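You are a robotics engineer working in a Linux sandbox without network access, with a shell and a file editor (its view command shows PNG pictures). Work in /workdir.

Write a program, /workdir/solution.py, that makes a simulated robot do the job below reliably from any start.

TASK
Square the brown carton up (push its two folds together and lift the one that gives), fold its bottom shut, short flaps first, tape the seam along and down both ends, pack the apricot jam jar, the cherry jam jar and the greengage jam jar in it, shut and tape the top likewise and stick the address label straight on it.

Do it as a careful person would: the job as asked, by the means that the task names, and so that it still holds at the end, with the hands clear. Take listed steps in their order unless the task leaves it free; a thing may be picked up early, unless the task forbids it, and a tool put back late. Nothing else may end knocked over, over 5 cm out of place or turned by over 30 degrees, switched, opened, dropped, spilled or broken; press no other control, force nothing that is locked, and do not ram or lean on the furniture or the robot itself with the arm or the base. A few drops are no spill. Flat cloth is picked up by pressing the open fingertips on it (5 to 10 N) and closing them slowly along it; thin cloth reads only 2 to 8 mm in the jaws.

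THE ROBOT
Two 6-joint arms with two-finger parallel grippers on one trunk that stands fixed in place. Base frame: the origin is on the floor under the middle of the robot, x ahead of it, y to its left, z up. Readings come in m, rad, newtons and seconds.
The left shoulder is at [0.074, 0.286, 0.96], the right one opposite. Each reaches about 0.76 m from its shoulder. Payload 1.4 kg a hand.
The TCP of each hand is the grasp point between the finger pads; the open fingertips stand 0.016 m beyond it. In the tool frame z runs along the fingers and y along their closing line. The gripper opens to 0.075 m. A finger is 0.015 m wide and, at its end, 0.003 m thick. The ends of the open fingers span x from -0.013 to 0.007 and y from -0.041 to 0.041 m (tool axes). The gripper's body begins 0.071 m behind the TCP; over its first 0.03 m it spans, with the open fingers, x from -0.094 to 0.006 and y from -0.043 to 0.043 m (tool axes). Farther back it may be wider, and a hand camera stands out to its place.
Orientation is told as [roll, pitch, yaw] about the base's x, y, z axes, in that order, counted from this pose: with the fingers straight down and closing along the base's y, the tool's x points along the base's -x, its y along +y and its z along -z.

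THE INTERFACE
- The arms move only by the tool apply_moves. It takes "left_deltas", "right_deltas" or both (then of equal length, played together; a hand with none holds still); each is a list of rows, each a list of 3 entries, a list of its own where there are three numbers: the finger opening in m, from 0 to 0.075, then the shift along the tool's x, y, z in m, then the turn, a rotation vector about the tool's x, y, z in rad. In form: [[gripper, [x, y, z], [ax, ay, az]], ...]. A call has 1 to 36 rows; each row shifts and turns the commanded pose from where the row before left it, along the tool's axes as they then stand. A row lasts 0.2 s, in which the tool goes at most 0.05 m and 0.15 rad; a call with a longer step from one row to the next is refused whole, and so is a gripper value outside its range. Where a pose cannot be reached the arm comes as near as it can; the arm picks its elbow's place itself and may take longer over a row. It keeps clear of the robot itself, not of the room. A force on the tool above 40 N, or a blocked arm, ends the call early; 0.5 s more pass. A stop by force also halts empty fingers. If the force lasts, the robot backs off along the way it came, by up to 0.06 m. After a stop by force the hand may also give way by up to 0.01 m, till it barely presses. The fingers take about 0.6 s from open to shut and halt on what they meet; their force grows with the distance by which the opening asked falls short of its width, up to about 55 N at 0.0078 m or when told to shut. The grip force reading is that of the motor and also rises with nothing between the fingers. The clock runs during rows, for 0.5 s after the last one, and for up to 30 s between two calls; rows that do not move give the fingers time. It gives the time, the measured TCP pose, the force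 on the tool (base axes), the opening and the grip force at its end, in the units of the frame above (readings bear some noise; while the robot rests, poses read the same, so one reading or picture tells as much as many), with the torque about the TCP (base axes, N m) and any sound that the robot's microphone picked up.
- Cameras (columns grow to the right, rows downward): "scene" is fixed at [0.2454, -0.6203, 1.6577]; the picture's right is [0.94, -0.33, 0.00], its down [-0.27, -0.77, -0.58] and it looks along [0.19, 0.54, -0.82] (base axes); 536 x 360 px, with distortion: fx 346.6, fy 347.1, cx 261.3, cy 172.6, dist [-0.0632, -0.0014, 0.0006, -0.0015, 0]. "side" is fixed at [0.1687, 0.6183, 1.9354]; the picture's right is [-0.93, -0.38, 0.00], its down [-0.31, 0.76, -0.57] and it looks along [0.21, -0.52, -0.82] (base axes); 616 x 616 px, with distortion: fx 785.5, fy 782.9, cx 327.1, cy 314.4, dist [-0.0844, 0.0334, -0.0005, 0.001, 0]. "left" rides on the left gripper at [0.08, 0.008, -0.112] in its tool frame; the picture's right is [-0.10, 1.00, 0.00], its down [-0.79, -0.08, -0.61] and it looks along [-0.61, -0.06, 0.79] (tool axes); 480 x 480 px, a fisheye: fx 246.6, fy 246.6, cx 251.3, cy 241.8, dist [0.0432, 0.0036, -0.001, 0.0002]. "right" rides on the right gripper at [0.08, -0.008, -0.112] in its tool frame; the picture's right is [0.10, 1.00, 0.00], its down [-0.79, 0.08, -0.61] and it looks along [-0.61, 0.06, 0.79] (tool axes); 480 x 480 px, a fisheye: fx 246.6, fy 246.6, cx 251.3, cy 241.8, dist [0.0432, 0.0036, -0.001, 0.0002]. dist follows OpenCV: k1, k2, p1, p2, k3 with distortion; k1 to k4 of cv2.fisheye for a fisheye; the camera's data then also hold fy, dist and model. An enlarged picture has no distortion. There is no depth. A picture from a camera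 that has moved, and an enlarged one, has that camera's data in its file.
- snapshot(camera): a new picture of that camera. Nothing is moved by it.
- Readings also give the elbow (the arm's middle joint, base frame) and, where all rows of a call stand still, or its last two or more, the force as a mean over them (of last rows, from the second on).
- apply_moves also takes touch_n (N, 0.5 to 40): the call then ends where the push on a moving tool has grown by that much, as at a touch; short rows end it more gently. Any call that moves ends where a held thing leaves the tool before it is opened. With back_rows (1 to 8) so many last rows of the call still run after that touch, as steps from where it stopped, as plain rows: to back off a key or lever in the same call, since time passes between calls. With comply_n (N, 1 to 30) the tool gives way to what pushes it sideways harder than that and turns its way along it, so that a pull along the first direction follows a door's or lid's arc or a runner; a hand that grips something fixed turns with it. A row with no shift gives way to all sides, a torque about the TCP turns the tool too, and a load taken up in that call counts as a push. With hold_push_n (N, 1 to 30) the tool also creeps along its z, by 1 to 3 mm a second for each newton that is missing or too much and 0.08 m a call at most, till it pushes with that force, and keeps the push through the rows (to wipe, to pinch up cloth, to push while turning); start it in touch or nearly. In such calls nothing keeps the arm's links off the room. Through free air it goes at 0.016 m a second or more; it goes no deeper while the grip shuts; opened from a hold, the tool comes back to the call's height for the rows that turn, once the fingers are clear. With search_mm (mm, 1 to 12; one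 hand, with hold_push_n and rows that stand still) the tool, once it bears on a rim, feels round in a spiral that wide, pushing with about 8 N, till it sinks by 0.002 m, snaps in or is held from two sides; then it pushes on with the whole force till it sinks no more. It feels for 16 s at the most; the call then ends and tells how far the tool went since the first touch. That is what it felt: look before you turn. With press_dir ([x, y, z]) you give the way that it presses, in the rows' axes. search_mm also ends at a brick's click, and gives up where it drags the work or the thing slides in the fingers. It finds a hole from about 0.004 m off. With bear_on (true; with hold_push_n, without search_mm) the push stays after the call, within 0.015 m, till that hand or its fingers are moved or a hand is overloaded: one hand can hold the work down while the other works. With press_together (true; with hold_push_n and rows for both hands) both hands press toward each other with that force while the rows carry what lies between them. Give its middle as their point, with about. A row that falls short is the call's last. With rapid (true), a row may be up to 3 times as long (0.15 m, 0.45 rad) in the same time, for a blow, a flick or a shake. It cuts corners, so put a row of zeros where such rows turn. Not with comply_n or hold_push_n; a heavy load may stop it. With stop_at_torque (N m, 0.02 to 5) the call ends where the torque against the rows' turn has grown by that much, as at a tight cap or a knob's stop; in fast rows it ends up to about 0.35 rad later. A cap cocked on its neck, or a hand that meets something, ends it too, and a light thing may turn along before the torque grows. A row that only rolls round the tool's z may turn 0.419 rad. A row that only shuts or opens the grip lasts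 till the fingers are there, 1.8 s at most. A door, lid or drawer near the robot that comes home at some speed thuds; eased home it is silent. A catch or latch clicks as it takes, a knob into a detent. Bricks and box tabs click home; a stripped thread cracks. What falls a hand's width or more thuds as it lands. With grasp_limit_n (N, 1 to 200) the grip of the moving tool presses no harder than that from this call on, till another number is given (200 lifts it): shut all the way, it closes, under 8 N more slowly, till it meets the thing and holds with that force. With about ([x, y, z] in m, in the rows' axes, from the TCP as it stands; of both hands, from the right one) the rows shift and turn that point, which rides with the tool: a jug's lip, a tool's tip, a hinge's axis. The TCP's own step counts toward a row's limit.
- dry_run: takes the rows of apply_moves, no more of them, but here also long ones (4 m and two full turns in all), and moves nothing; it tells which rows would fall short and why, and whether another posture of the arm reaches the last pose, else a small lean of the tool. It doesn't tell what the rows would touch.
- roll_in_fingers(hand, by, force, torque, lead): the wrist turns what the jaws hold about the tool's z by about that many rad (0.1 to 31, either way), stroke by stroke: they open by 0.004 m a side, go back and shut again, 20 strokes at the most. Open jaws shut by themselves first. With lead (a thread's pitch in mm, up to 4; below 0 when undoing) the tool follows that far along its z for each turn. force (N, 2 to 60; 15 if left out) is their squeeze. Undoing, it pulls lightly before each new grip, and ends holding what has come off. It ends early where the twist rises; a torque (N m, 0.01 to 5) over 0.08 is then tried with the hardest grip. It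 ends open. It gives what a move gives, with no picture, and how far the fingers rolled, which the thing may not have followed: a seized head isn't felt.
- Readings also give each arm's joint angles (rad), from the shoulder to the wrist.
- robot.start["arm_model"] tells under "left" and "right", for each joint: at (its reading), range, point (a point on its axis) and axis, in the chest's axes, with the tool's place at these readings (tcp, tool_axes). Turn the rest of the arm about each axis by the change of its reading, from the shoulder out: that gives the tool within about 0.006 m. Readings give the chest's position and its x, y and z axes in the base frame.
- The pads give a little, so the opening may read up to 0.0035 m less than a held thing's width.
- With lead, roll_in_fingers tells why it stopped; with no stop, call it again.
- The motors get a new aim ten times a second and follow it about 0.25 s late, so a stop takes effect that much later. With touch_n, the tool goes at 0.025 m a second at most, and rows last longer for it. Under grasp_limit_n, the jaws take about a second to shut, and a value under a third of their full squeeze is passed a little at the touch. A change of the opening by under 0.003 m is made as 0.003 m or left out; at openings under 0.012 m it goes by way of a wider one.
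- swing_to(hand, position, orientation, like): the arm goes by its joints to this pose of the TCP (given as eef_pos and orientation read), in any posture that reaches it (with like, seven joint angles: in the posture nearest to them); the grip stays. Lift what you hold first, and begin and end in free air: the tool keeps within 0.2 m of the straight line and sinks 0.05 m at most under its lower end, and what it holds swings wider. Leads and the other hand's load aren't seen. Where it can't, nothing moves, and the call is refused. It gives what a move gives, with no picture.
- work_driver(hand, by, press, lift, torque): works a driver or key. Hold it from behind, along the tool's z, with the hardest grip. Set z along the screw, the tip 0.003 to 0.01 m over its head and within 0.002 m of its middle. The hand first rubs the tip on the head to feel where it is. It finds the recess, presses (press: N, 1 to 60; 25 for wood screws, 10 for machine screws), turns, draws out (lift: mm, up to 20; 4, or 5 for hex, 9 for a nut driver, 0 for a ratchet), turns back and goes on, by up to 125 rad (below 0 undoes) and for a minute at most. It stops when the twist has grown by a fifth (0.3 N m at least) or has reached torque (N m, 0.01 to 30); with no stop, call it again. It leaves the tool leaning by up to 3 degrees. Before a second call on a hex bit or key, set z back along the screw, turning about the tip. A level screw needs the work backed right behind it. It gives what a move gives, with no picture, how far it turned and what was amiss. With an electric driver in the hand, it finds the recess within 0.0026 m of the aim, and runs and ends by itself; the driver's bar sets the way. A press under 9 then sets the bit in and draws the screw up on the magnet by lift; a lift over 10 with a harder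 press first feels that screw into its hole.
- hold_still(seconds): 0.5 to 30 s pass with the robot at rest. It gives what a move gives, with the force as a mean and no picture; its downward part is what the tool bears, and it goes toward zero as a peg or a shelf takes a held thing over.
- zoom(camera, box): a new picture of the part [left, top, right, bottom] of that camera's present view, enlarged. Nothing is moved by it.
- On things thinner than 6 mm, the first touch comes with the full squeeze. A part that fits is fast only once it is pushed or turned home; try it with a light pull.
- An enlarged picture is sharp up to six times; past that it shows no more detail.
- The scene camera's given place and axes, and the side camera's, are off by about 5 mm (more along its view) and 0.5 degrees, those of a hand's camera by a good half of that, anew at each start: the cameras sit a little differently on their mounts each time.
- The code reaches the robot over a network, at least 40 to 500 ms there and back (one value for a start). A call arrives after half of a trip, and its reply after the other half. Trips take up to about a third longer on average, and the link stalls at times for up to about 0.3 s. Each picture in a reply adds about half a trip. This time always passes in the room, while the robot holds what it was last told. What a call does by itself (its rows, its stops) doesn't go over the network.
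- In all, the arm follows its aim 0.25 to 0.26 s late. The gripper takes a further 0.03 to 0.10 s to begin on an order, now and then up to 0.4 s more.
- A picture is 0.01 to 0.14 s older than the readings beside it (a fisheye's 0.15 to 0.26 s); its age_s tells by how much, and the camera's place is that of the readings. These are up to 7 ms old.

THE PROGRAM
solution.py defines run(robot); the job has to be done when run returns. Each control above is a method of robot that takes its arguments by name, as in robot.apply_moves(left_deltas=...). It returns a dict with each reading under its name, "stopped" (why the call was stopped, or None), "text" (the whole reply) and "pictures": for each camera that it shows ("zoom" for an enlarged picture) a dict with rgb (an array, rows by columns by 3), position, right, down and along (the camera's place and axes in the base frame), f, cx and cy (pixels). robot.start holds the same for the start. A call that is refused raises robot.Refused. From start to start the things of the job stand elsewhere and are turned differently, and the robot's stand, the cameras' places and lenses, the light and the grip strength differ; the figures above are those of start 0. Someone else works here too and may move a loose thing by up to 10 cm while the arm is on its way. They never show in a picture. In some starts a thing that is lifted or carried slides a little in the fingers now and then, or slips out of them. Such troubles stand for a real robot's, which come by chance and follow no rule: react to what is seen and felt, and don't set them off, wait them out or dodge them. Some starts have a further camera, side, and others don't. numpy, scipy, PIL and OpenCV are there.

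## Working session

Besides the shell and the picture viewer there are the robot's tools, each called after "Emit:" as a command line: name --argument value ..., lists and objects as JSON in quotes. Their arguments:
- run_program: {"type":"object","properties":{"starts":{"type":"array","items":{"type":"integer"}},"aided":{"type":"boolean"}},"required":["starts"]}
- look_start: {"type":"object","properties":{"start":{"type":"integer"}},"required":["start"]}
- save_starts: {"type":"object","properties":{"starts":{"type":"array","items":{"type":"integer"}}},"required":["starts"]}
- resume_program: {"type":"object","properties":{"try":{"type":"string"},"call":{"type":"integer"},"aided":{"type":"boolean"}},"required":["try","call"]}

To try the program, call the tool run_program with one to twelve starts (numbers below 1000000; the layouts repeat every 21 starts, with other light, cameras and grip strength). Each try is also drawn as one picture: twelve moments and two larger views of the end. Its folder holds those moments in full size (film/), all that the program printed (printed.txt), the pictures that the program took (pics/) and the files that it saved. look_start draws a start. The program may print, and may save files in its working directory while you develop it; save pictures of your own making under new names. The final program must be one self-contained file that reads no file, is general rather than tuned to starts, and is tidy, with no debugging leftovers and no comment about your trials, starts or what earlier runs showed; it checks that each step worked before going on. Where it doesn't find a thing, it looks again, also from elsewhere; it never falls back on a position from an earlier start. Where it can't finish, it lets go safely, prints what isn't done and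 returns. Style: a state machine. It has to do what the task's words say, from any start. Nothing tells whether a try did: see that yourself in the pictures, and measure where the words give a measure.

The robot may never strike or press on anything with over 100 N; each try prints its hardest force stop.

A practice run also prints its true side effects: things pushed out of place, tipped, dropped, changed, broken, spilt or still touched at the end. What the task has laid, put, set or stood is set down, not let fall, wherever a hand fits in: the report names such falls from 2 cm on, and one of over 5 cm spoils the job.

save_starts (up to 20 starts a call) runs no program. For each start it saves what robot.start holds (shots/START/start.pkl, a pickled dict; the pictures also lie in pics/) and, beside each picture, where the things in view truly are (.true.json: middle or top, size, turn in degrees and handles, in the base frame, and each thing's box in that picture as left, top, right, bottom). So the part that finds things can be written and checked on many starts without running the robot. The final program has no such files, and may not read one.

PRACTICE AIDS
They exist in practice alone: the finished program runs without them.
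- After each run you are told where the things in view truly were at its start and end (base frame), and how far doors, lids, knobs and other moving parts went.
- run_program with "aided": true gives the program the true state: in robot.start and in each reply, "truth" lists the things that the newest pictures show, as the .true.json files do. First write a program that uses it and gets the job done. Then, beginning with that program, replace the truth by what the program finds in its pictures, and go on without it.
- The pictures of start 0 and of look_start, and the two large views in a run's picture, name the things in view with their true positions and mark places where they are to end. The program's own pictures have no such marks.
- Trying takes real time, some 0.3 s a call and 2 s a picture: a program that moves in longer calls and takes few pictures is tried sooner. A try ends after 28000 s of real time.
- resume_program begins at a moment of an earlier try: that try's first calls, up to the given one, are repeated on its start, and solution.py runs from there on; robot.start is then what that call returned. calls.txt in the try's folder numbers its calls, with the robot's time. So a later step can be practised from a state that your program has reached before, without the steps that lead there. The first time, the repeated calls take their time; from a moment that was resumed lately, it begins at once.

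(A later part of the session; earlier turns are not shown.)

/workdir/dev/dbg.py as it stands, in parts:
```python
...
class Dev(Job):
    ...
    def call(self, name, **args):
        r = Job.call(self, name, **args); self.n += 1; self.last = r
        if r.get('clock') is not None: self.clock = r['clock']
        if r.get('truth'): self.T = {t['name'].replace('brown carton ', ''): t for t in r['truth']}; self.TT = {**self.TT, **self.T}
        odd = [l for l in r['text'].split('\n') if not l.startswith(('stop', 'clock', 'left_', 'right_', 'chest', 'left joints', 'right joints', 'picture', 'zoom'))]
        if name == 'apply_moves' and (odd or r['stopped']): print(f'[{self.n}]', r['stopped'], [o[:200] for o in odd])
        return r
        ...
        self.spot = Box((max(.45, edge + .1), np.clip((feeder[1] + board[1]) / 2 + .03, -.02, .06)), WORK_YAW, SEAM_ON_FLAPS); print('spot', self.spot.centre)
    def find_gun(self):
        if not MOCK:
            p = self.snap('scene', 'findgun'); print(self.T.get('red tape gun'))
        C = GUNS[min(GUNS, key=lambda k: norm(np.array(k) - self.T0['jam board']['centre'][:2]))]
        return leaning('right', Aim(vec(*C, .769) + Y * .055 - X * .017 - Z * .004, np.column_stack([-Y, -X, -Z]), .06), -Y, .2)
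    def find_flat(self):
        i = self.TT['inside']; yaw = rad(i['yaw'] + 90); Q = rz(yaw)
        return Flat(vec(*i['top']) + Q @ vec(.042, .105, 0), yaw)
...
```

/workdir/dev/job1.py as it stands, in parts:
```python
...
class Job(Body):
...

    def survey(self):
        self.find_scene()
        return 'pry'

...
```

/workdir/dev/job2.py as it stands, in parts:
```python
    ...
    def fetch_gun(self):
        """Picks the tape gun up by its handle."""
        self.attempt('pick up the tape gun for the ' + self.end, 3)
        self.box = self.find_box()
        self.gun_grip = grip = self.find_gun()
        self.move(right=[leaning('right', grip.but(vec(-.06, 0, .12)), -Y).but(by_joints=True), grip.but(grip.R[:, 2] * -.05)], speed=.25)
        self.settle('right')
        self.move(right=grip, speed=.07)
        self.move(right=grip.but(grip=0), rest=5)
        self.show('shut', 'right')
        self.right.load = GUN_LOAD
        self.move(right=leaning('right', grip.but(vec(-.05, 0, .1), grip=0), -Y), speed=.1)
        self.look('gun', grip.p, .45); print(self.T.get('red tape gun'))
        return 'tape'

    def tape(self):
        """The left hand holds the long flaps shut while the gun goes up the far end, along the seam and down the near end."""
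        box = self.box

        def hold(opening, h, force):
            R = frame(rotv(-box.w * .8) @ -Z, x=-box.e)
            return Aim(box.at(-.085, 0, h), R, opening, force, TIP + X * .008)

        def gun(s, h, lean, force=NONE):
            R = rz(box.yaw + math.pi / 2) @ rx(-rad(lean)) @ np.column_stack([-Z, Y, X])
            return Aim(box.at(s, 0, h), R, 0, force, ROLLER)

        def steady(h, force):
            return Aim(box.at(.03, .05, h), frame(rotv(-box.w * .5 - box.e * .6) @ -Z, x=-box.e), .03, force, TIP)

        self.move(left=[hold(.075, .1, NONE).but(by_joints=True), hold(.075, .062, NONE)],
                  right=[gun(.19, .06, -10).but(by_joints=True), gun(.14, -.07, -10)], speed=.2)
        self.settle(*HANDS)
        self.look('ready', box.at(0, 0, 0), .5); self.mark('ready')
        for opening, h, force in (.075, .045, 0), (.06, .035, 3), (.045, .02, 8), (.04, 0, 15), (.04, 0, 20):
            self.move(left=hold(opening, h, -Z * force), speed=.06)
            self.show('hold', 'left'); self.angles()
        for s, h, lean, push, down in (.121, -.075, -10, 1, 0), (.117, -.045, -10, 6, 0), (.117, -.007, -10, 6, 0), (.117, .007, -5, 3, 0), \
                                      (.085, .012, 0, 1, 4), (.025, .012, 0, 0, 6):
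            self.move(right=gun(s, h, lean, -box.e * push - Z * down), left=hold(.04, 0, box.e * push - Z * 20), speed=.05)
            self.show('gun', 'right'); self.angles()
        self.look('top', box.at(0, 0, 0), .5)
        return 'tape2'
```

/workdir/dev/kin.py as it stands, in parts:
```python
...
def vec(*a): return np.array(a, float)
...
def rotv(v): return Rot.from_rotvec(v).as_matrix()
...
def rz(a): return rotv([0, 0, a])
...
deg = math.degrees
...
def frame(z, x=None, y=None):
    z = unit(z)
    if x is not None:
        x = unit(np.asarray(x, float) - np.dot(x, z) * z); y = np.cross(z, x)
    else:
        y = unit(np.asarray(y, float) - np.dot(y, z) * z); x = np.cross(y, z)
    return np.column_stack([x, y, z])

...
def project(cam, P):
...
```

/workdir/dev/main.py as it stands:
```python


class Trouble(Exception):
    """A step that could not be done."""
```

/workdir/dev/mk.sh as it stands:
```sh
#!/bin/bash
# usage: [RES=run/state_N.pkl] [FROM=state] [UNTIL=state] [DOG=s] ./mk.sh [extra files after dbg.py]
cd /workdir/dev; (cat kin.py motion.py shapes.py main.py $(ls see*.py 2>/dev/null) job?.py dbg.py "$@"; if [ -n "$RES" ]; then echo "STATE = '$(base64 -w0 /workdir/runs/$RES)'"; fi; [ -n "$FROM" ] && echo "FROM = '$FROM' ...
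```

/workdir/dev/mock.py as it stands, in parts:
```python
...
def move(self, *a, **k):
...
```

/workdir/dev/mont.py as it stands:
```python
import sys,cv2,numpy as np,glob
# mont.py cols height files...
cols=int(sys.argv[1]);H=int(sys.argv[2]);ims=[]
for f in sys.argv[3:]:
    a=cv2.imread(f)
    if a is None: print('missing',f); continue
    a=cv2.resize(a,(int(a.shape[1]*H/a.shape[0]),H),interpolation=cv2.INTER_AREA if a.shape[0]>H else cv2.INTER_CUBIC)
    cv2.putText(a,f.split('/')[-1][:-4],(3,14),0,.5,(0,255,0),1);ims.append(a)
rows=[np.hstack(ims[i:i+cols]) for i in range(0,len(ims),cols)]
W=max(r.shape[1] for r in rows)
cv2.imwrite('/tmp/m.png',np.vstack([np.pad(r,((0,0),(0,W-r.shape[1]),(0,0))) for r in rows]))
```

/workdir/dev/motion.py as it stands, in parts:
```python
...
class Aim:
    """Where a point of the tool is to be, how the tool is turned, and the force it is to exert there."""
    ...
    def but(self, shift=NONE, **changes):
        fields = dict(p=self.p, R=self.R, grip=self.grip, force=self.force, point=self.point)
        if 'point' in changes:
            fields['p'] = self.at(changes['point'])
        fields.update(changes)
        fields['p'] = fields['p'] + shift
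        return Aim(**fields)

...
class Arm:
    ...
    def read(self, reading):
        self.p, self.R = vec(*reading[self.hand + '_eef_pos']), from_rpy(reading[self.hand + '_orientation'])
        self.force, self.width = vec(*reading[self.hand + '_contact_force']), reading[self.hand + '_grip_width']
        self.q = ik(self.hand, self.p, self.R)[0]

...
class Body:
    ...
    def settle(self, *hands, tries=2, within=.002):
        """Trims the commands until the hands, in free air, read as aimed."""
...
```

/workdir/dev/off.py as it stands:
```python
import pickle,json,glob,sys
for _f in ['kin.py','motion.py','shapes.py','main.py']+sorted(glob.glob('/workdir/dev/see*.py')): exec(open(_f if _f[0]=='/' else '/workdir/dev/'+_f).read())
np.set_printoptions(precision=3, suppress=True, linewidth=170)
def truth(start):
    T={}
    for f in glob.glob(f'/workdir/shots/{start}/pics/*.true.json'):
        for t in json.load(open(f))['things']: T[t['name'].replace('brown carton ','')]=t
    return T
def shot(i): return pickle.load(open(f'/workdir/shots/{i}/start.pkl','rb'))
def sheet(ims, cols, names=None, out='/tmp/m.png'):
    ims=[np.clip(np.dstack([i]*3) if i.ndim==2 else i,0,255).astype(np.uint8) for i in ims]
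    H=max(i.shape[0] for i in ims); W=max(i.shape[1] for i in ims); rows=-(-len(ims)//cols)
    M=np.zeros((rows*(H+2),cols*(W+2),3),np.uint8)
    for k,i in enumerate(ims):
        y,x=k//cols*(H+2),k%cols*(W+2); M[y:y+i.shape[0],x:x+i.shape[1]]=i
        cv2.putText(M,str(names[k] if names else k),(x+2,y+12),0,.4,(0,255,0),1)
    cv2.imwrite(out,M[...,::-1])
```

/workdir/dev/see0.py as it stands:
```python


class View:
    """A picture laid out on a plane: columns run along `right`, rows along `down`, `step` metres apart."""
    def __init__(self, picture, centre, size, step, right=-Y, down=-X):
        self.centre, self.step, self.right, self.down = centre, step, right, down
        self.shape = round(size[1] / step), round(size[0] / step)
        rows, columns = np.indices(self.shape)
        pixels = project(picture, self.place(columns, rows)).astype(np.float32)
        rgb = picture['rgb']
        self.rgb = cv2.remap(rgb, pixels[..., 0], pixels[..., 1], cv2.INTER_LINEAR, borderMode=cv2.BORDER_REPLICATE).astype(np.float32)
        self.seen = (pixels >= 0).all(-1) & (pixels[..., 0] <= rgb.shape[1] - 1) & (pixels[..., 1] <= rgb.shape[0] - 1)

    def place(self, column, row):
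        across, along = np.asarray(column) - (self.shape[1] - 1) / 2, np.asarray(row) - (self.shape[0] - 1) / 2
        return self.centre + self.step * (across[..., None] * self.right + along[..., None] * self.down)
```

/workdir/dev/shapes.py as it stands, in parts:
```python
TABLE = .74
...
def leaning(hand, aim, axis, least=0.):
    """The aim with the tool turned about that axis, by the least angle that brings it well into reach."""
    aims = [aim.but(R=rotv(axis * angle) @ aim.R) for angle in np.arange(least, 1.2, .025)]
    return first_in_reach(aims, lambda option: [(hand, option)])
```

View /tmp/m.png

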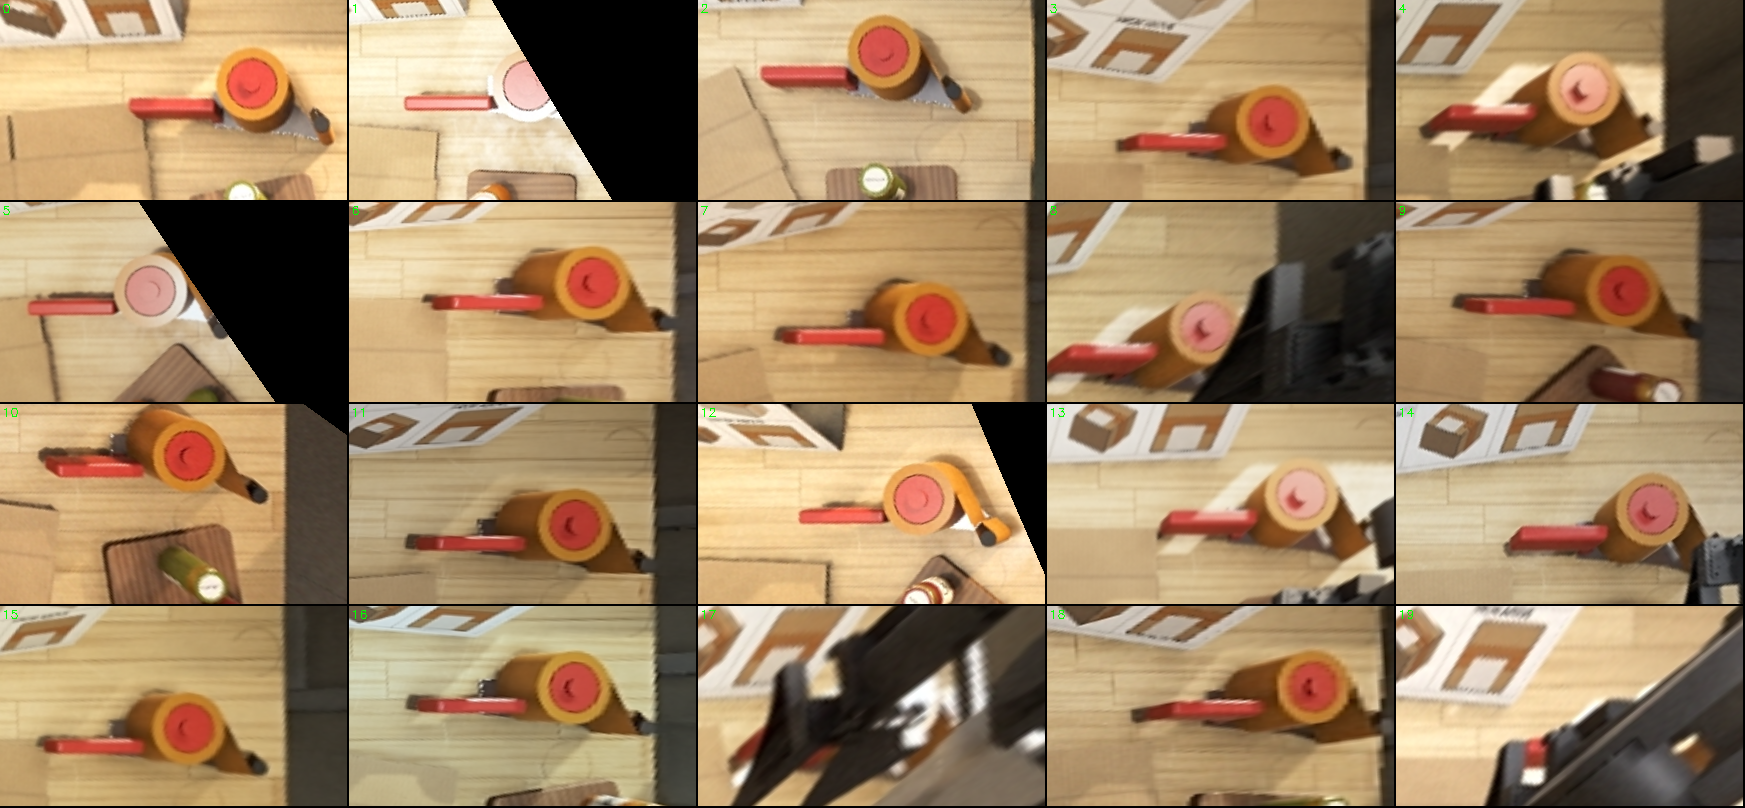

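```bash
cd /workdir/dev; cat >> see0.py <<'E'


def best_fit(layers, yaws, reach):
    """Slides and turns a pattern over level views of one size. A layer is a view, its evidence and the weights
    as a function of the thing's own x and y. Gives the best score, place and yaw."""
    view = layers[0][0]
    offsets = np.arange(-round(reach / view.step), round(reach / view.step) + 1) * view.step
    grid = offsets[None, :, None] * view.right + offsets[:, None, None] * view.down
    best = None
    for yaw in yaws:
        x, y = grid @ rz(yaw)[:, 0], grid @ rz(yaw)[:, 1]
        score = sum(cv2.filter2D((evidence * layer.seen).astype(np.float32), -1, weights(x, y).astype(np.float32),
                                 borderType=cv2.BORDER_CONSTANT) for layer, evidence, weights in layers)
        row, column = np.unravel_index(score.argmax(), score.shape)
        if best is None or score[row, column] > best[0]:
            best = float(score[row, column]), view.place(column, row), yaw
    return best


def contrast(distance, band):
    """Weights that take the mean inside an outline less the mean in a band round it, given the distance from it."""
    inside, around = np.clip(.5 - distance / .002, 0, 1), np.clip(.5 - np.abs(distance - band / 2) / .002 + band / .004, 0, 1)
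    return inside / inside.sum() - around / around.sum()


def rectangle(x, y, half_x, half_y):
    return np.maximum(np.abs(x) - half_x, np.abs(y) - half_y)


def redness(rgb):
    r, g, b = np.moveaxis(rgb, -1, 0)
    return np.clip(((r - g) - 1.5 * np.abs(g - b)) / (r + 30) * 8, 0, 1)


def locate_gun(picture, centre, size, step):
    """The tape gun on its side, by its red hub and handle: score, the place to grip, the way toward its head."""
    hub, handle = (View(picture, vec(centre[0], centre[1], TABLE + z), size, step) for z in (.054, .029))
    return best_fit([(hub, redness(hub.rgb), lambda x, y: contrast(np.hypot(x - .0905, y - .0257) - .037, .012) / 2),
                     (handle, redness(handle.rgb), lambda x, y: contrast(rectangle(x + .038, y, .062, .016), .016) / 2)],
                    np.radians(np.arange(-116, -63, 2)), .145)
E
cat > /tmp/g.py <<'E'
exec(open('/workdir/dev/off.py').read())
ims=[]
for i in range(20):
    S=shot(i); out=[]
    for cam in 'scene','side':
        t=time.time(); s,p,yaw=locate_gun(S['pictures'][cam],vec(.66,-.26),(.6,.4),.002); out.append(f'{s:.2f} {p[:2]+[.017,-.055]} {deg(yaw):.0f}')
    print(i,*out, truth(i).get('red tape gun',{}).get('centre'), '%.2f'%(time.time()-t))
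E
timeout 200 python3 /tmp/g.py
```

```text
0 0.89 [ 0.672 -0.344] -90 0.86 [ 0.666 -0.338] -90 None 0.24
1 0.72 [ 0.672 -0.234] -90 0.85 [ 0.678 -0.246] -90 None 0.24
2 0.87 [ 0.722 -0.246] -90 0.67 [ 0.716 -0.242] -92 None 0.24
3 0.81 [ 0.618 -0.298] -90 0.80 [ 0.61  -0.304] -90 None 0.25
4 0.65 [ 0.662 -0.236] -90 0.85 [ 0.676 -0.244] -90 None 0.24
5 0.88 [ 0.668 -0.192] -90 0.83 [ 0.672 -0.202] -90 None 0.24
6 0.78 [ 0.678 -0.322] -90 0.88 [ 0.676 -0.288] -90 None 0.22
7 0.80 [ 0.626 -0.308] -90 0.90 [ 0.618 -0.292] -90 None 0.26
8 0.72 [ 0.604 -0.194] -88 0.64 [ 0.64  -0.218] -88 None 0.24
9 0.82 [ 0.668 -0.296] -90 0.16 [ 0.504 -0.444] -116 None 0.22
10 0.85 [ 0.726 -0.242] -90 0.79 [ 0.726 -0.236] -90 None 0.24
11 0.79 [ 0.618 -0.294] -90 0.75 [ 0.624 -0.294] -92 None 0.25
12 0.85 [ 0.658 -0.298] -90 0.25 [ 0.56  -0.276] -116 None 0.24
13 0.72 [ 0.66 -0.34] -90 0.82 [ 0.67  -0.344] -90 [0.67, -0.345, 0.769] 0.22
14 0.80 [ 0.636 -0.344] -88 0.83 [ 0.618 -0.34 ] -90 [0.62, -0.345, 0.769] 0.22
15 0.81 [ 0.618 -0.242] -90 0.81 [ 0.622 -0.248] -90 [0.62, -0.244, 0.769] 0.26
16 0.79 [ 0.678 -0.294] -90 0.43 [ 0.684 -0.324] -86 None 0.25
17 0.23 [ 0.664 -0.212] -64 0.82 [ 0.622 -0.248] -90 None 0.25
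18 0.82 [ 0.678 -0.354] -90 0.82 [ 0.668 -0.338] -90 None 0.26
19 0.23 [ 0.606 -0.172] -112 0.83 [ 0.616 -0.348] -90 None 0.25
```

```bash
cd /workdir; python3 dev/mont.py 4 400 shots/{0,3,7,11}/pics/000_left.png shots/{3,11,13,14}/pics/000_right.png
```

```text
(no output)
```

View /tmp/m.png

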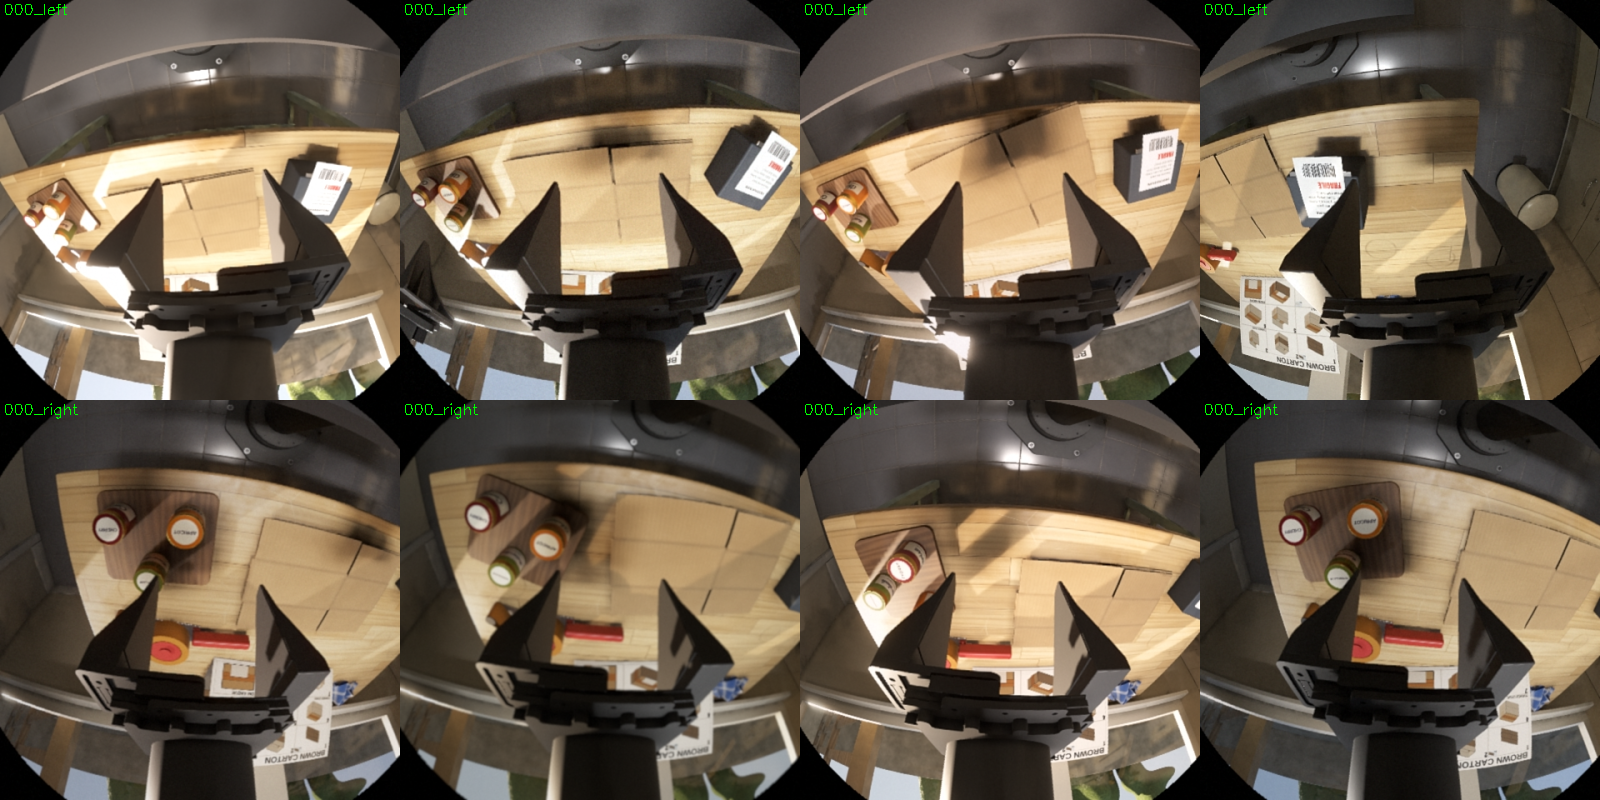

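```bash
cd /workdir/dev; python3 - <<'E'
s=open('see0.py').read()
s=s.replace('''        rgb = picture['rgb']
        self.rgb = cv2.remap(rgb, pixels[..., 0], pixels[..., 1], cv2.INTER_LINEAR, borderMode=cv2.BORDER_REPLICATE).astype(np.float32)
        self.seen = (pixels >= 0).all(-1) & (pixels[..., 0] <= rgb.shape[1] - 1) & (pixels[..., 1] <= rgb.shape[0] - 1)
''','''        self.rgb = cv2.remap(picture['rgb'], pixels, None, cv2.INTER_LINEAR, borderMode=cv2.BORDER_REPLICATE).astype(np.float32)
        self.seen = cv2.remap(picture['clear'], pixels, None, cv2.INTER_NEAREST) > 0
''')
s=s.replace("(evidence * layer.seen)","((evidence - .5) * layer.seen)")
s='''

def unblocked(picture, hands):
    """Marks the picture's pixels that neither the lens's rim nor these hands cover; a hand is a pose and an opening."""
    clear = np.ones(picture['rgb'].shape[:2], np.uint8)
    if picture.get('model') == 'fisheye':
        rows, columns = np.indices(clear.shape)
        clear[np.hypot(columns - picture['cx'], rows - picture['cy']) > picture['f'] * 1.1] = 0
    for p, R, opening in hands:
        g = opening / 2
        parts = [[(x, y, z) for x in (-.094, .008) for y in (-.05, .05) for z in (-.068, -.1)],
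                 [(x, y, z) for x in (-.08, -.008) for y in (-.035, .035) for z in (-.1, -.2)]]
        for side in -1, 1:
            slices = [[(x, side * y, z) for x in (low, .007) for y in (g - .001, g + thick)]
                      for z, low, thick in ((.017, -.013, .004), (-.045, -.047, .022), (-.07, -.094, .042))]
            parts += [slices[0] + slices[1], slices[1] + slices[2]]
        for part in parts:
            corners = p + np.array(part) @ R.T
            share = np.linspace(0, 1, 5)[:, None, None, None]
            points = (corners[:, None] * share + corners * (1 - share)).reshape(-1, 3)
            points = points[(points - picture['position']) @ picture['along'] > .005]
            if len(points) > 2:
                outline = cv2.convexHull(np.clip(project(picture, points), -9999, 9999).astype(np.int32))
                cv2.fillConvexPoly(clear, outline, 0)
    return {**picture, 'clear': cv2.erode(clear, np.ones((9, 9), np.uint8))}
'''+s
open('see0.py','w').write(s)
s=open('dbg.py').read()
a=s.index("    def find_gun"); b=s.index("    def find_flat")
s=s[:a]+'''    def picture(self, camera):
        if MOCK: return unblocked(self.robot.start['pictures'][camera], [])
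        p = Job.picture(self, camera)
        Image.fromarray(p['rgb']).save(f'q{self.n:03d}_{self.state}_{camera}.jpg', quality=90)
        pickle.dump((p, self.last.get('truth'), {h: (a.p, a.R, a.width) for h, a in self.arms.items()}, self.TT), open(f'q{self.n:03d}_{self.state}_{camera}.pkl', 'wb'))
        return p
'''+s[b:]
open('dbg.py','w').write(s)
s=open('job1.py').read()
s=s.replace('''    def survey(self):''','''    def picture(self, camera):
        picture = self.call('snapshot', camera=camera)['pictures'][camera]
        return unblocked(picture, [(arm.p, arm.R, arm.width) for arm in self.arms.values()])

    def survey(self):''')
open('job1.py','w').write(s)
s=open('job2.py').read()
s=s.replace('''        self.gun_grip = grip = self.find_gun()
        self.move(right=[leaning('right', grip.but(vec(-.06, 0, .12)), -Y).but(by_joints=True), grip.but(grip.R[:, 2] * -.05)], speed=.25)
        self.settle('right')
''','''
        def handle(place, yaw):
            aim = Aim(vec(place[0], place[1], TABLE + .025), frame(-Z, x=rz(yaw) @ X), .06)
            return leaning('right', aim, aim.R[:, 0], .2)

        grip = handle(*locate_gun(self.picture('scene'), vec(.66, -.26), (.6, .4), .002)[1:])
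        self.move(right=[leaning('right', grip.but(vec(-.07, 0, .13)), -Y).but(by_joints=True),
                         leaning('right', grip.but(grip.R[:, 2] * -.07), -Y)], speed=.25)
        self.settle('right')
        if not MOCK:
            score, place, yaw = locate_gun(self.picture('right'), grip.p, (.36, .24), .001)
            print('gun', score, place, deg(yaw), 'coarse', grip.p)
            grip = handle(place, yaw)
        self.gun_grip = grip
        self.move(right=grip.but(grip.R[:, 2] * -.04), speed=.1)
''')
open('job2.py','w').write(s)
E
UNTIL=tape2 ./mk.sh; timeout 300 python3 mock.py 0 11 7 10 2>&1 | tail -60
```

```text
ok
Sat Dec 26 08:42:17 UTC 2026
--- start 0
spot [ 0.451 -0.02   0.74 ]
!!! NEAR fold_short:610 ('arms',) Lfinger-Rfinger(+7) 1mm
!!! NEAR fold_short:616 ('arms',) Lfinger-Rfinger(+7) -1mm
!!! NEAR fold_short:616 ('left', '~long1') body 6mm
!!! NEAR fold_short:620 ('arms',) Lfinger-Rfinger(+7) 6mm
lean 1.3
lean 1.25
None
!!! NEAR tape:713 ('left', 'LEAD')  -11mm
!!! NEAR tape:717 ('left', 'LEAD')  -12mm
wall 2 s
sim time 162
--- start 11
spot [ 0.45   -0.0065  0.74  ]
!!! NEAR fold_short:610 ('arms',) Lfinger-Rfinger(+7) 1mm
!!! NEAR fold_short:616 ('arms',) Lfinger-Rfinger(+7) -1mm
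!!! NEAR fold_short:616 ('left', '~long1') body 6mm
!!! NEAR fold_short:620 ('arms',) Lfinger-Rfinger(+7) 6mm
lean 1.3
lean 1.25
None
!!! NEAR tape:713 ('left', 'LEAD')  -11mm
!!! NEAR tape:717 ('left', 'LEAD')  -12mm
wall 2 s
sim time 162
--- start 7
spot [0.45  0.011 0.74 ]
!!! NEAR fold_short:610 ('arms',) Lfinger-Rfinger(+7) 1mm
!!! NEAR fold_short:616 ('arms',) Lfinger-Rfinger(+7) -1mm
!!! NEAR fold_short:616 ('left', '~long1') body 6mm
!!! NEAR fold_short:620 ('arms',) Lfinger-Rfinger(+7) 6mm
lean 1.3
lean 1.25
None
!!! NEAR tape:713 ('left', 'LEAD')  -11mm
!!! NEAR tape:717 ('left', 'LEAD')  -12mm
wall 2 s
sim time 162
--- start 10
spot [0.491 0.06  0.74 ]
!!! NEAR fold_short:610 ('arms',) Lfinger-Rfinger(+7) 4mm
!!! NEAR fold_short:616 ('arms',) Lfinger-Rfinger(+7) -3mm
!!! NEAR fold_short:616 ('left', '~long1') body 6mm
!!! NEAR fold_short:620 ('arms',) Lfinger-Rfinger(+7) 1mm
lean 1.25
lean 1.3
!!! NEAR fetch_gun:689 ('right', '~table') roll 6mm
None
!!! MARGIN tape:708 right -0.24 [0.15 1.11 0.24 0.22 0.67 0.17] [ 0.714 -0.064  1.158]
!!! NEAR tape:713 ('left', 'LEAD')  -11mm
!!! NEAR tape:717 ('left', 'LEAD')  -12mm
wall 2 s
sim time 163
```

```bash
cd /workdir/dev; python3 - <<'E'
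s=open('job2.py').read()
s=s.replace("R = frame(rotv(-box.w * .8) @ -Z, x=-box.e)","R = frame(rotv(-box.w * .4) @ -Z, x=-box.e)")
s=s.replace("gun(.19, .06, -10).but(by_joints=True)","gun(.16, 0, -10).but(-box.w * .04, by_joints=True)")
open('job2.py','w').write(s)
E
UNTIL=tape2 ./mk.sh; timeout 300 python3 mock.py 0 11 7 10 2>&1 | grep -v fold_short; RES=067_start11/state_28.pkl UNTIL=tape2 DOG=700 ./mk.sh
```

```text
ok
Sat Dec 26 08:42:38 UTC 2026
--- start 0
spot [ 0.451 -0.02   0.74 ]
lean 1.3
lean 1.25
None
!!! NEAR tape:713 ('left', 'LEAD')  -2mm
!!! NEAR tape:717 ('left', 'LEAD')  -1mm
wall 2 s
sim time 161
--- start 11
spot [ 0.45   -0.0065  0.74  ]
lean 1.3
lean 1.25
None
!!! NEAR tape:713 ('left', 'LEAD')  -1mm
!!! NEAR tape:717 ('left', 'LEAD')  -1mm
wall 2 s
sim time 162
--- start 7
spot [0.45  0.011 0.74 ]
lean 1.3
lean 1.25
None
wall 2 s
sim time 162
--- start 10
spot [0.491 0.06  0.74 ]
lean 1.25
lean 1.3
!!! NEAR fetch_gun:689 ('right', '~table') roll 6mm
None
!!! NEAR tape:713 ('left', 'LEAD')  -1mm
!!! NEAR tape:717 ('left', 'LEAD')  -1mm
wall 3 s
sim time 163
ok
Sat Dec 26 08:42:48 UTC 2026
```

Emit:
resume_program --try "067_start11" --call 28 --aided true

```text
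start 11: the program ran to its end; ended at 185 s after 62 calls; force stops 0; side effects: parcel back bottom is still touched; parcel front bottom is still touched; parcel gun is still touched; picture: runs/072_start11/film.png
truly, at the start (base frame, m): brown carton middle [0.415, 0.065, 0.742], turned -86.0 degrees; apricot jam jar middle [0.379, -0.288, 0.782], turned -112.0 degrees; brown carton inside top [0.373, 0.062, 0.818], turned -86.0 degrees; cherry jam jar middle [0.338, -0.39, 0.782], turned -112.0 degrees; greengage jam jar middle [0.438, -0.371, 0.782], turned -112.0 degrees; address label middle [0.373, 0.281, 0.815], turned -97.0 degrees; brown carton right bottom flap middle [0.346, -0.12, 0.744], turned to -0.0 degrees (shut 90.0, open 0.0); brown carton back bottom flap middle [0.34, -0.091, 0.751], turned to 0.0 degrees (shut 90.0, open 0.0); brown carton right wall middle [0.429, -0.114, 0.744], turned to 2.0 degrees (shut 90.0, open 0.0); label feeder middle [0.399, 0.278, 0.777], turned -97.0 degrees; brown carton back wall middle [0.426, -0.084, 0.751], turned to 178.0 degrees (shut 90.0, open 0.0); jam board middle [0.396, -0.354, 0.746], turned -112.0 degrees; brown carton right top flap middle [0.511, -0.108, 0.744], turned to -0.0 degrees (shut 90.0, open 0.0); brown carton back top flap middle [0.512, -0.077, 0.751], turned to 0.0 degrees (shut 90.0, open 0.0); brown carton front bottom flap middle [0.328, 0.059, 0.742], turned to 0.0 degrees (shut 90.0, open 0.0); brown carton left bottom flap middle [0.33, 0.089, 0.748], turned to 0.0 degrees (shut 90.0, open 0.0)
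truly, at the end (base frame, m): brown carton middle [0.406, -0.037, 0.864], turned -29.0 degrees; apricot jam jar middle [0.379, -0.288, 0.782], turned -112.0 degrees; brown carton inside top [0.444, 0.03, 0.906], turned -29.0 degrees; cherry jam jar middle [0.338, -0.39, 0.782], turned -112.0 degrees; greengage jam jar middle [0.438, -0.371, 0.782], turned -112.0 degrees; address label middle [0.373, 0.281, 0.815], turned -97.0 degrees; brown carton left bottom flap middle [0.384, 0.064, 0.908], turned to 90.0 degrees (shut 90.0, open 0.0); brown carton left wall middle [0.35, 0.083, 0.864], turned to 90.1 degrees (shut 90.0, open 0.0); red tape gun middle [0.517, -0.018, 1.071], turned -27.0 degrees; brown carton front bottom flap middle [0.425, -0.004, 0.912], turned to 90.3 degrees (shut 90.0, open 0.0); brown carton back bottom flap middle [0.462, 0.064, 0.912], turned to 89.9 degrees (shut 90.0, open 0.0); brown carton back wall middle [0.481, 0.097, 0.864], turned to 89.9 degrees (shut 90.0, open 0.0); brown carton left top flap middle [0.351, 0.082, 0.781], turned to 1.3 degrees (shut 90.0, open 0.0); brown carton right bottom flap middle [0.503, -0.004, 0.908], turned to 90.0 degrees (shut 90.0, open 0.0); brown carton front top flap middle [0.407, -0.036, 0.778], turned to 2.2 degrees (shut 90.0, open 0.0); brown carton back top flap middle [0.481, 0.097, 0.778], turned to -0.4 degrees (shut 90.0, open 0.0)
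truly, parts that move: brown carton right bottom flap turns from 90 (shut) to 0 (open) degrees: -0 at the start, -1.4 to 96.4 on the way, 90 at the end; brown carton back bottom flap turns from 90 (shut) to 0 (open) degrees: 0 at the start, -0.5 to 90.3 on the way, 89.9 at the end; brown carton right wall turns from 90 (shut) to 0 (open) degrees: 2 at the start, 2 to 92.3 on the way, 90.1 at the end; brown carton back wall turns from 90 (shut) to 0 (open) degrees: 178 at the start, 87.7 to 178 on the way, 89.9 at the end; brown carton right top flap turns from 90 (shut) to 0 (open) degrees: -0 at the start, -0 to 1.2 on the way, 1.1 at the end; brown carton back top flap turns from 90 (shut) to 0 (open) degrees: 0 at the start, -0.9 to 2.7 on the way, -0.4 at the end; brown carton front bottom flap turns from 90 (shut) to 0 (open) degrees: 0 at the start, 0 to 90.3 on the way, 90.3 at the end; brown carton left bottom flap turns from 90 (shut) to 0 (open) degrees: 0 at the start, 0 to 100.3 on the way, 90 at the end
ilt': 12, 'foot_top_z': [0.818, 0.912], 'handles': [[0.552, -0.206, 0.858]]}
== mark tape call 74 t=159.7
   ready bbf=50 btf=1 bw=90 fbf=39 ftf=0 lbf=87 ltf=1 lw=90 rbf=87 rw=90 None None tilt 90
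== mark ready call 78 t=168.0
hold l p [0.369 0.061 0.961] err [0. 1. 2.] deg [ 0.3 -0.2  0. ] F [ 1.9 -1.3  1.8] w 0.075 m 0.60
    bbf=50 btf=1 bw=90 fbf=39 ftf=0 lbf=87 ltf=1 lw=90 rbf=87 rw=90 None None tilt 90
hold l p [0.369 0.061 0.949] err [0. 0. 0.] deg [ 0.2 -0.7  0.1] F [ 2.3 -1.7  3.7] w 0.0602 m 0.64
    bbf=57 btf=1 bw=90 fbf=47 ftf=0 lbf=88 ltf=1 lw=90 rbf=87 rw=90 None None tilt 90
hold l p [0.368 0.061 0.932] err [-1.  1. -2.] deg [ 0.4 -0.6  0.2] F [0.  0.2 9.7] w 0.0449 m 0.70
    bbf=73 btf=2 bw=90 fbf=64 ftf=0 lbf=89 ltf=1 lw=90 rbf=88 rw=90 None None tilt 90
hold l p [0.368 0.063 0.911] err [-1.  2. -3.] deg [ 1.2 -0.2  0.4] F [-0.5  0.5 19.3] w 0.0395 m 0.78
    bbf=89 btf=1 bw=90 fbf=90 ftf=1 lbf=90 ltf=1 lw=90 rbf=90 rw=90 None None tilt 90
hold l p [0.366 0.065 0.908] err [-3.  4. -6.] deg [1.5 0.2 0.4] F [-1.5  1.6 21. ] w 0.0395 m 0.78
    bbf=89 btf=1 bw=90 fbf=90 ftf=1 lbf=90 ltf=1 lw=90 rbf=90 rw=90 None None tilt 90
gun r p [ 0.544 -0.039  0.829] err [ -5.   0. -10.] deg [ 0.2  1.9 -0.1] F [ 3.3  0.2 -4. ] w 0.0218 m 0.64
    bbf=89 btf=1 bw=90 fbf=90 ftf=1 lbf=90 ltf=1 lw=90 rbf=90 rw=90 None None tilt 90
gun r p [ 0.538 -0.037  0.86 ] err [-7.  0. -9.] deg [0.4 1.8 0.5] F [ 5.4 -3.9 -6.2] w 0.0218 m 0.65
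    bbf=89 btf=1 bw=90 fbf=90 ftf=1 lbf=90 ltf=1 lw=90 rbf=90 rw=90 None None tilt 90
[86] None ['heard: rip']
gun r p [ 0.538 -0.036  0.895] err [ -7.   2. -12.] deg [0.4 2.1 0.4] F [ 4.6 -3.3 -6.8] w 0.0218 m 0.65
    bbf=90 btf=0 bw=90 fbf=90 ftf=1 lbf=90 ltf=1 lw=90 rbf=90 rw=90 None None tilt 90
gun r p [ 0.535 -0.029  0.921] err [-10.   9.   0.] deg [1.1 1.7 1.4] F [ 4.4 -0.7 -3.8] w 0.0218 m 0.67
    bbf=90 btf=0 bw=90 fbf=90 ftf=2 lbf=90 ltf=1 lw=90 rbf=90 rw=90 None None tilt 90
gun r p [ 0.534 -0.032  0.917] err [ 17. -10.  -9.] deg [-1.  -1.6 -1.7] F [ 4.8 -0.6 -1. ] w 0.0218 m 0.76
    bbf=90 btf=0 bw=90 fbf=90 ftf=2 lbf=90 ltf=1 lw=90 rbf=90 rw=90 None None tilt 90
[89] None ['heard: rip, rip']
gun r p [0.482 0.001 0.922] err [18. -6. -4.] deg [-0.9 -2.8 -0.8] F [2.6 1.2 0.7] w 0.0218 m 0.87
    bbf=90 btf=-0 bw=90 fbf=90 ftf=2 lbf=90 ltf=1 lw=90 rbf=90 rw=90 None None tilt 90
   top bbf=90 btf=-0 bw=90 fbf=90 ftf=2 lbf=90 ltf=1 lw=90 rbf=90 [0.444, 0.03, 0.906] -29.0 tilt 90
== mark tape2 call 90 t=184.8
wall 242 s
```

```bash
cd /workdir/runs/072_start11; head -50 printed.txt | cut -c1-200; python3 ../../dev/mont.py 4 400 p*.png q*right.jpg
```

```text
   box lbf=0 lw=84 None None tilt 90
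15 3.0 l p [0.357 0.047 0.961] err [-1.  1.  4.] deg [ 0.3 -0.1 -0.1] F [-3.1  1.1  2.6] w 0.0363 m 0.39
15 3.0 r p [ 0.531 -0.034  0.97 ] err [ 2. -2. -1.] deg [-0.1 -0.5 -0.3] F [6.1 0.6 2.9] w 0.0749 m 0.12
    bbf=1 btf=-0 bw=91 fbf=0 ftf=1 lbf=12 ltf=1 lw=89 rbf=13 rtf=1 rw=89 None None tilt 90
30 3.2 l p [0.366 0.043 0.956] err [-3.  3.  3.] deg [ 0.5  0.3 -0.1] F [-3.2  0.5  4.1] w 0.0363 m 0.39
30 3.2 r p [ 0.521 -0.029  0.967] err [ 4. -3.  1.] deg [ 0.1 -1.  -0.2] F [ 1.2 -4.4 -1.9] w 0.075 m 0.10
    bbf=1 btf=-0 bw=88 fbf=0 ftf=2 lbf=27 ltf=1 lw=92 rbf=19 rtf=1 rw=92 None None tilt 90
48 3.6 l p [0.379 0.036 0.947] err [-2.  3.  3.] deg [0.2 0.3 0.1] F [-0.8  0.2  3.3] w 0.0362 m 0.39
48 3.6 r p [ 0.507 -0.023  0.96 ] err [ 3. -4.  2.] deg [-0.2 -0.6 -0.4] F [ 1.9 -3.5 -0.2] w 0.075 m 0.09
    bbf=1 btf=-0 bw=88 fbf=0 ftf=2 lbf=45 ltf=1 lw=92 rbf=34 rtf=1 rw=92 None None tilt 90
in l p [0.388 0.018 0.897] err [ 3.  7. -6.] deg [1.  0.4 1.7] F [-0.3  2.5  5. ] w 0.0136 m 0.40
in r p [ 0.482 -0.007  0.906] err [ 0. -1.  5.] deg [-0.1 -0.5 -0.1] F [1.6 1.8 3.3] w 0.0746 m 0.20
    bbf=1 btf=-1 bw=90 fbf=0 ftf=2 lbf=100 ltf=1 lw=90 rbf=93 rtf=1 rw=90 None None tilt 90
held l p [0.318 0.049 0.974] err [ 3. -1. 12.] deg [-1.5 -1.9  0.4] F [ 1.1 -1.2  0.1] w 0.0139 m 0.32
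held r p [ 0.481 -0.006  0.902] err [-0. -1.  1.] deg [-0.1 -0.4 -0.1] F [ 0.8 -0.1  3.7] w 0.0747 m 0.20
    bbf=1 btf=-1 bw=90 fbf=0 ftf=2 lbf=98 ltf=1 lw=90 rbf=96 rtf=1 rw=90 None None tilt 90
== mark fold_long call 38 t=88.3
lean 1.3
shut l p [0.419 0.117 0.944] err [-1.  0. -8.] deg [0.9 1.2 0.2] F [-2.7  1.   0.2] w 0.0027 m 0.38
    bbf=-0 btf=-0 bw=90 fbf=0 ftf=1 lbf=98 ltf=1 lw=90 rbf=96 rtf=1 rw=90 None None tilt 90
36 l p [0.411 0.103 0.937] err [ 3.  8. -8.] deg [-0.7  1.5  2.5] F [2.8 2.4 5. ] w 0.0027 m 0.35
    bbf=33 btf=3 bw=93 fbf=0 ftf=-1 lbf=98 ltf=1 lw=87 rbf=96 rtf=1 rw=87 None None tilt 90
72 l p [0.403 0.086 0.921] err [ 3.  5. -4.] deg [0.  0.5 1.8] F [-0.1  0.4  4.9] w 0.0026 m 0.10
    bbf=70 btf=0 bw=93 fbf=0 ftf=1 lbf=88 ltf=1 lw=87 rbf=89 rtf=1 rw=87 None None tilt 90
flat r p [0.457 0.023 0.912] err [-11.  -5.  -2.] deg [-0.6  2.5 -0.4] F [-2.7 -2.9  6.9] w 0.0746 m 0.09
   flat bbf=90 btf=1 bw=93 fbf=0 ftf=0 lbf=90 ltf=1 lw=87 rbf=90 rtf=1 rw=87 None None tilt 90
lean 1.2
shut l p [ 0.349 -0.014  0.947] err [ 2.  0. -5.] deg [0.4 0.4 0.2] F [-4.6  1.1 -0.2] w 0.0027 m 0.51
    bbf=90 btf=1 bw=92 fbf=0 ftf=0 lbf=90 ltf=1 lw=88 rbf=90 rtf=1 rw=88 None None tilt 90
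36 l p [0.361 0.01  0.938] err [ 1.  1. -7.] deg [ 1.5 -0.3  0. ] F [-2.9  0.7  6.9] w 0.0026 m 0.41
    bbf=90 btf=2 bw=90 fbf=35 ftf=-0 lbf=90 ltf=1 lw=90 rbf=90 rtf=1 rw=90 None None tilt 90
72 l p [0.367 0.024 0.918] err [-1.  2. -7.] deg [0.6 0.3 0.2] F [ 0.4 -1.4  4. ] w 0.0026 m 0.12
    bbf=90 btf=2 bw=90 fbf=72 ftf=-0 lbf=90 ltf=1 lw=90 rbf=90 rtf=1 rw=90 None None tilt 90
== mark fetch_gun call 63 t=143.9
   box lbf=87 lw=90 None None tilt 90
gun 0.7030172348022461 [ 0.6015 -0.2445  0.794 ] -92.0 coarse [ 0.601 -0.239  0.765]
shut r p [ 0.605 -0.244  0.767] err [3. 1. 2.] deg [ 0.1 -0.9 -0.1] F [-5.   0.4  1.8] w 0.0218 m 0.23
   gun bbf=50 bw=90 fbf=39 ftf=0 rbf=87 rtf=1 rw=90 None None tilt 90
{'name': 'red tape gun', 'centre': [0.564, -0.3, 0.865], 'size': [0.307, 0.125, 0.058], 'yaw': -93.0, 'tilt': 12, 'foot_top_z': [0.818, 0.912], 'handles': [[0.552, -0.206, 0.858]]}
== mark tape call 74 t=159.7
   ready bbf=50 btf=1 bw=90 fbf=39 ftf=0 lbf=87 ltf=1 lw=90 rbf=87 rw=90 None None tilt 90
== mark ready call 78 t=168.0
hold l p [0.369 0.061 0.961] err [0. 1. 2.] deg [ 0.3 -0.2  0. ] F [ 1.9 -1.3  1.8] w 0.075 m 0.60
    bbf=50 btf=1 bw=90 fbf=39 ftf=0 lbf=87 ltf=1 lw=90 rbf=87 rw=90 None None tilt 90
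hold l p [0.369 0.061 0.949] err [0. 0. 0.] deg [ 0.2 -0.7  0.1] F [ 2.3 -1.7  3.7] w 0.0602 m 0.64
    bbf=57 btf=1 bw=90 fbf=47 ftf=0 lbf=88 ltf=1 lw=90 rbf=87 rw=90 None None tilt 90
hold l p [0.368 0.061 0.932] err [-1.  1. -2.] deg [ 0.4 -0.6  0.2] F [0.  0.2 9.7] w 0.0449 m 0.70
    bbf=73 btf=2 bw=90 fbf=64 ftf=0 lbf=89 ltf=1 lw=90 rbf=88 rw=90 None None tilt 90
hold l p [0.368 0.063 0.911] err [-1.  2. -3.] deg [ 1.2 -0.2  0.4] F [-0.5  0.5 19.3] w 0.0395 m 0.78
    bbf=89 btf=1 bw=90 fbf=90 ftf=1 lbf=90 ltf=1 lw=90 rbf=90 rw=90 None None tilt 90
```

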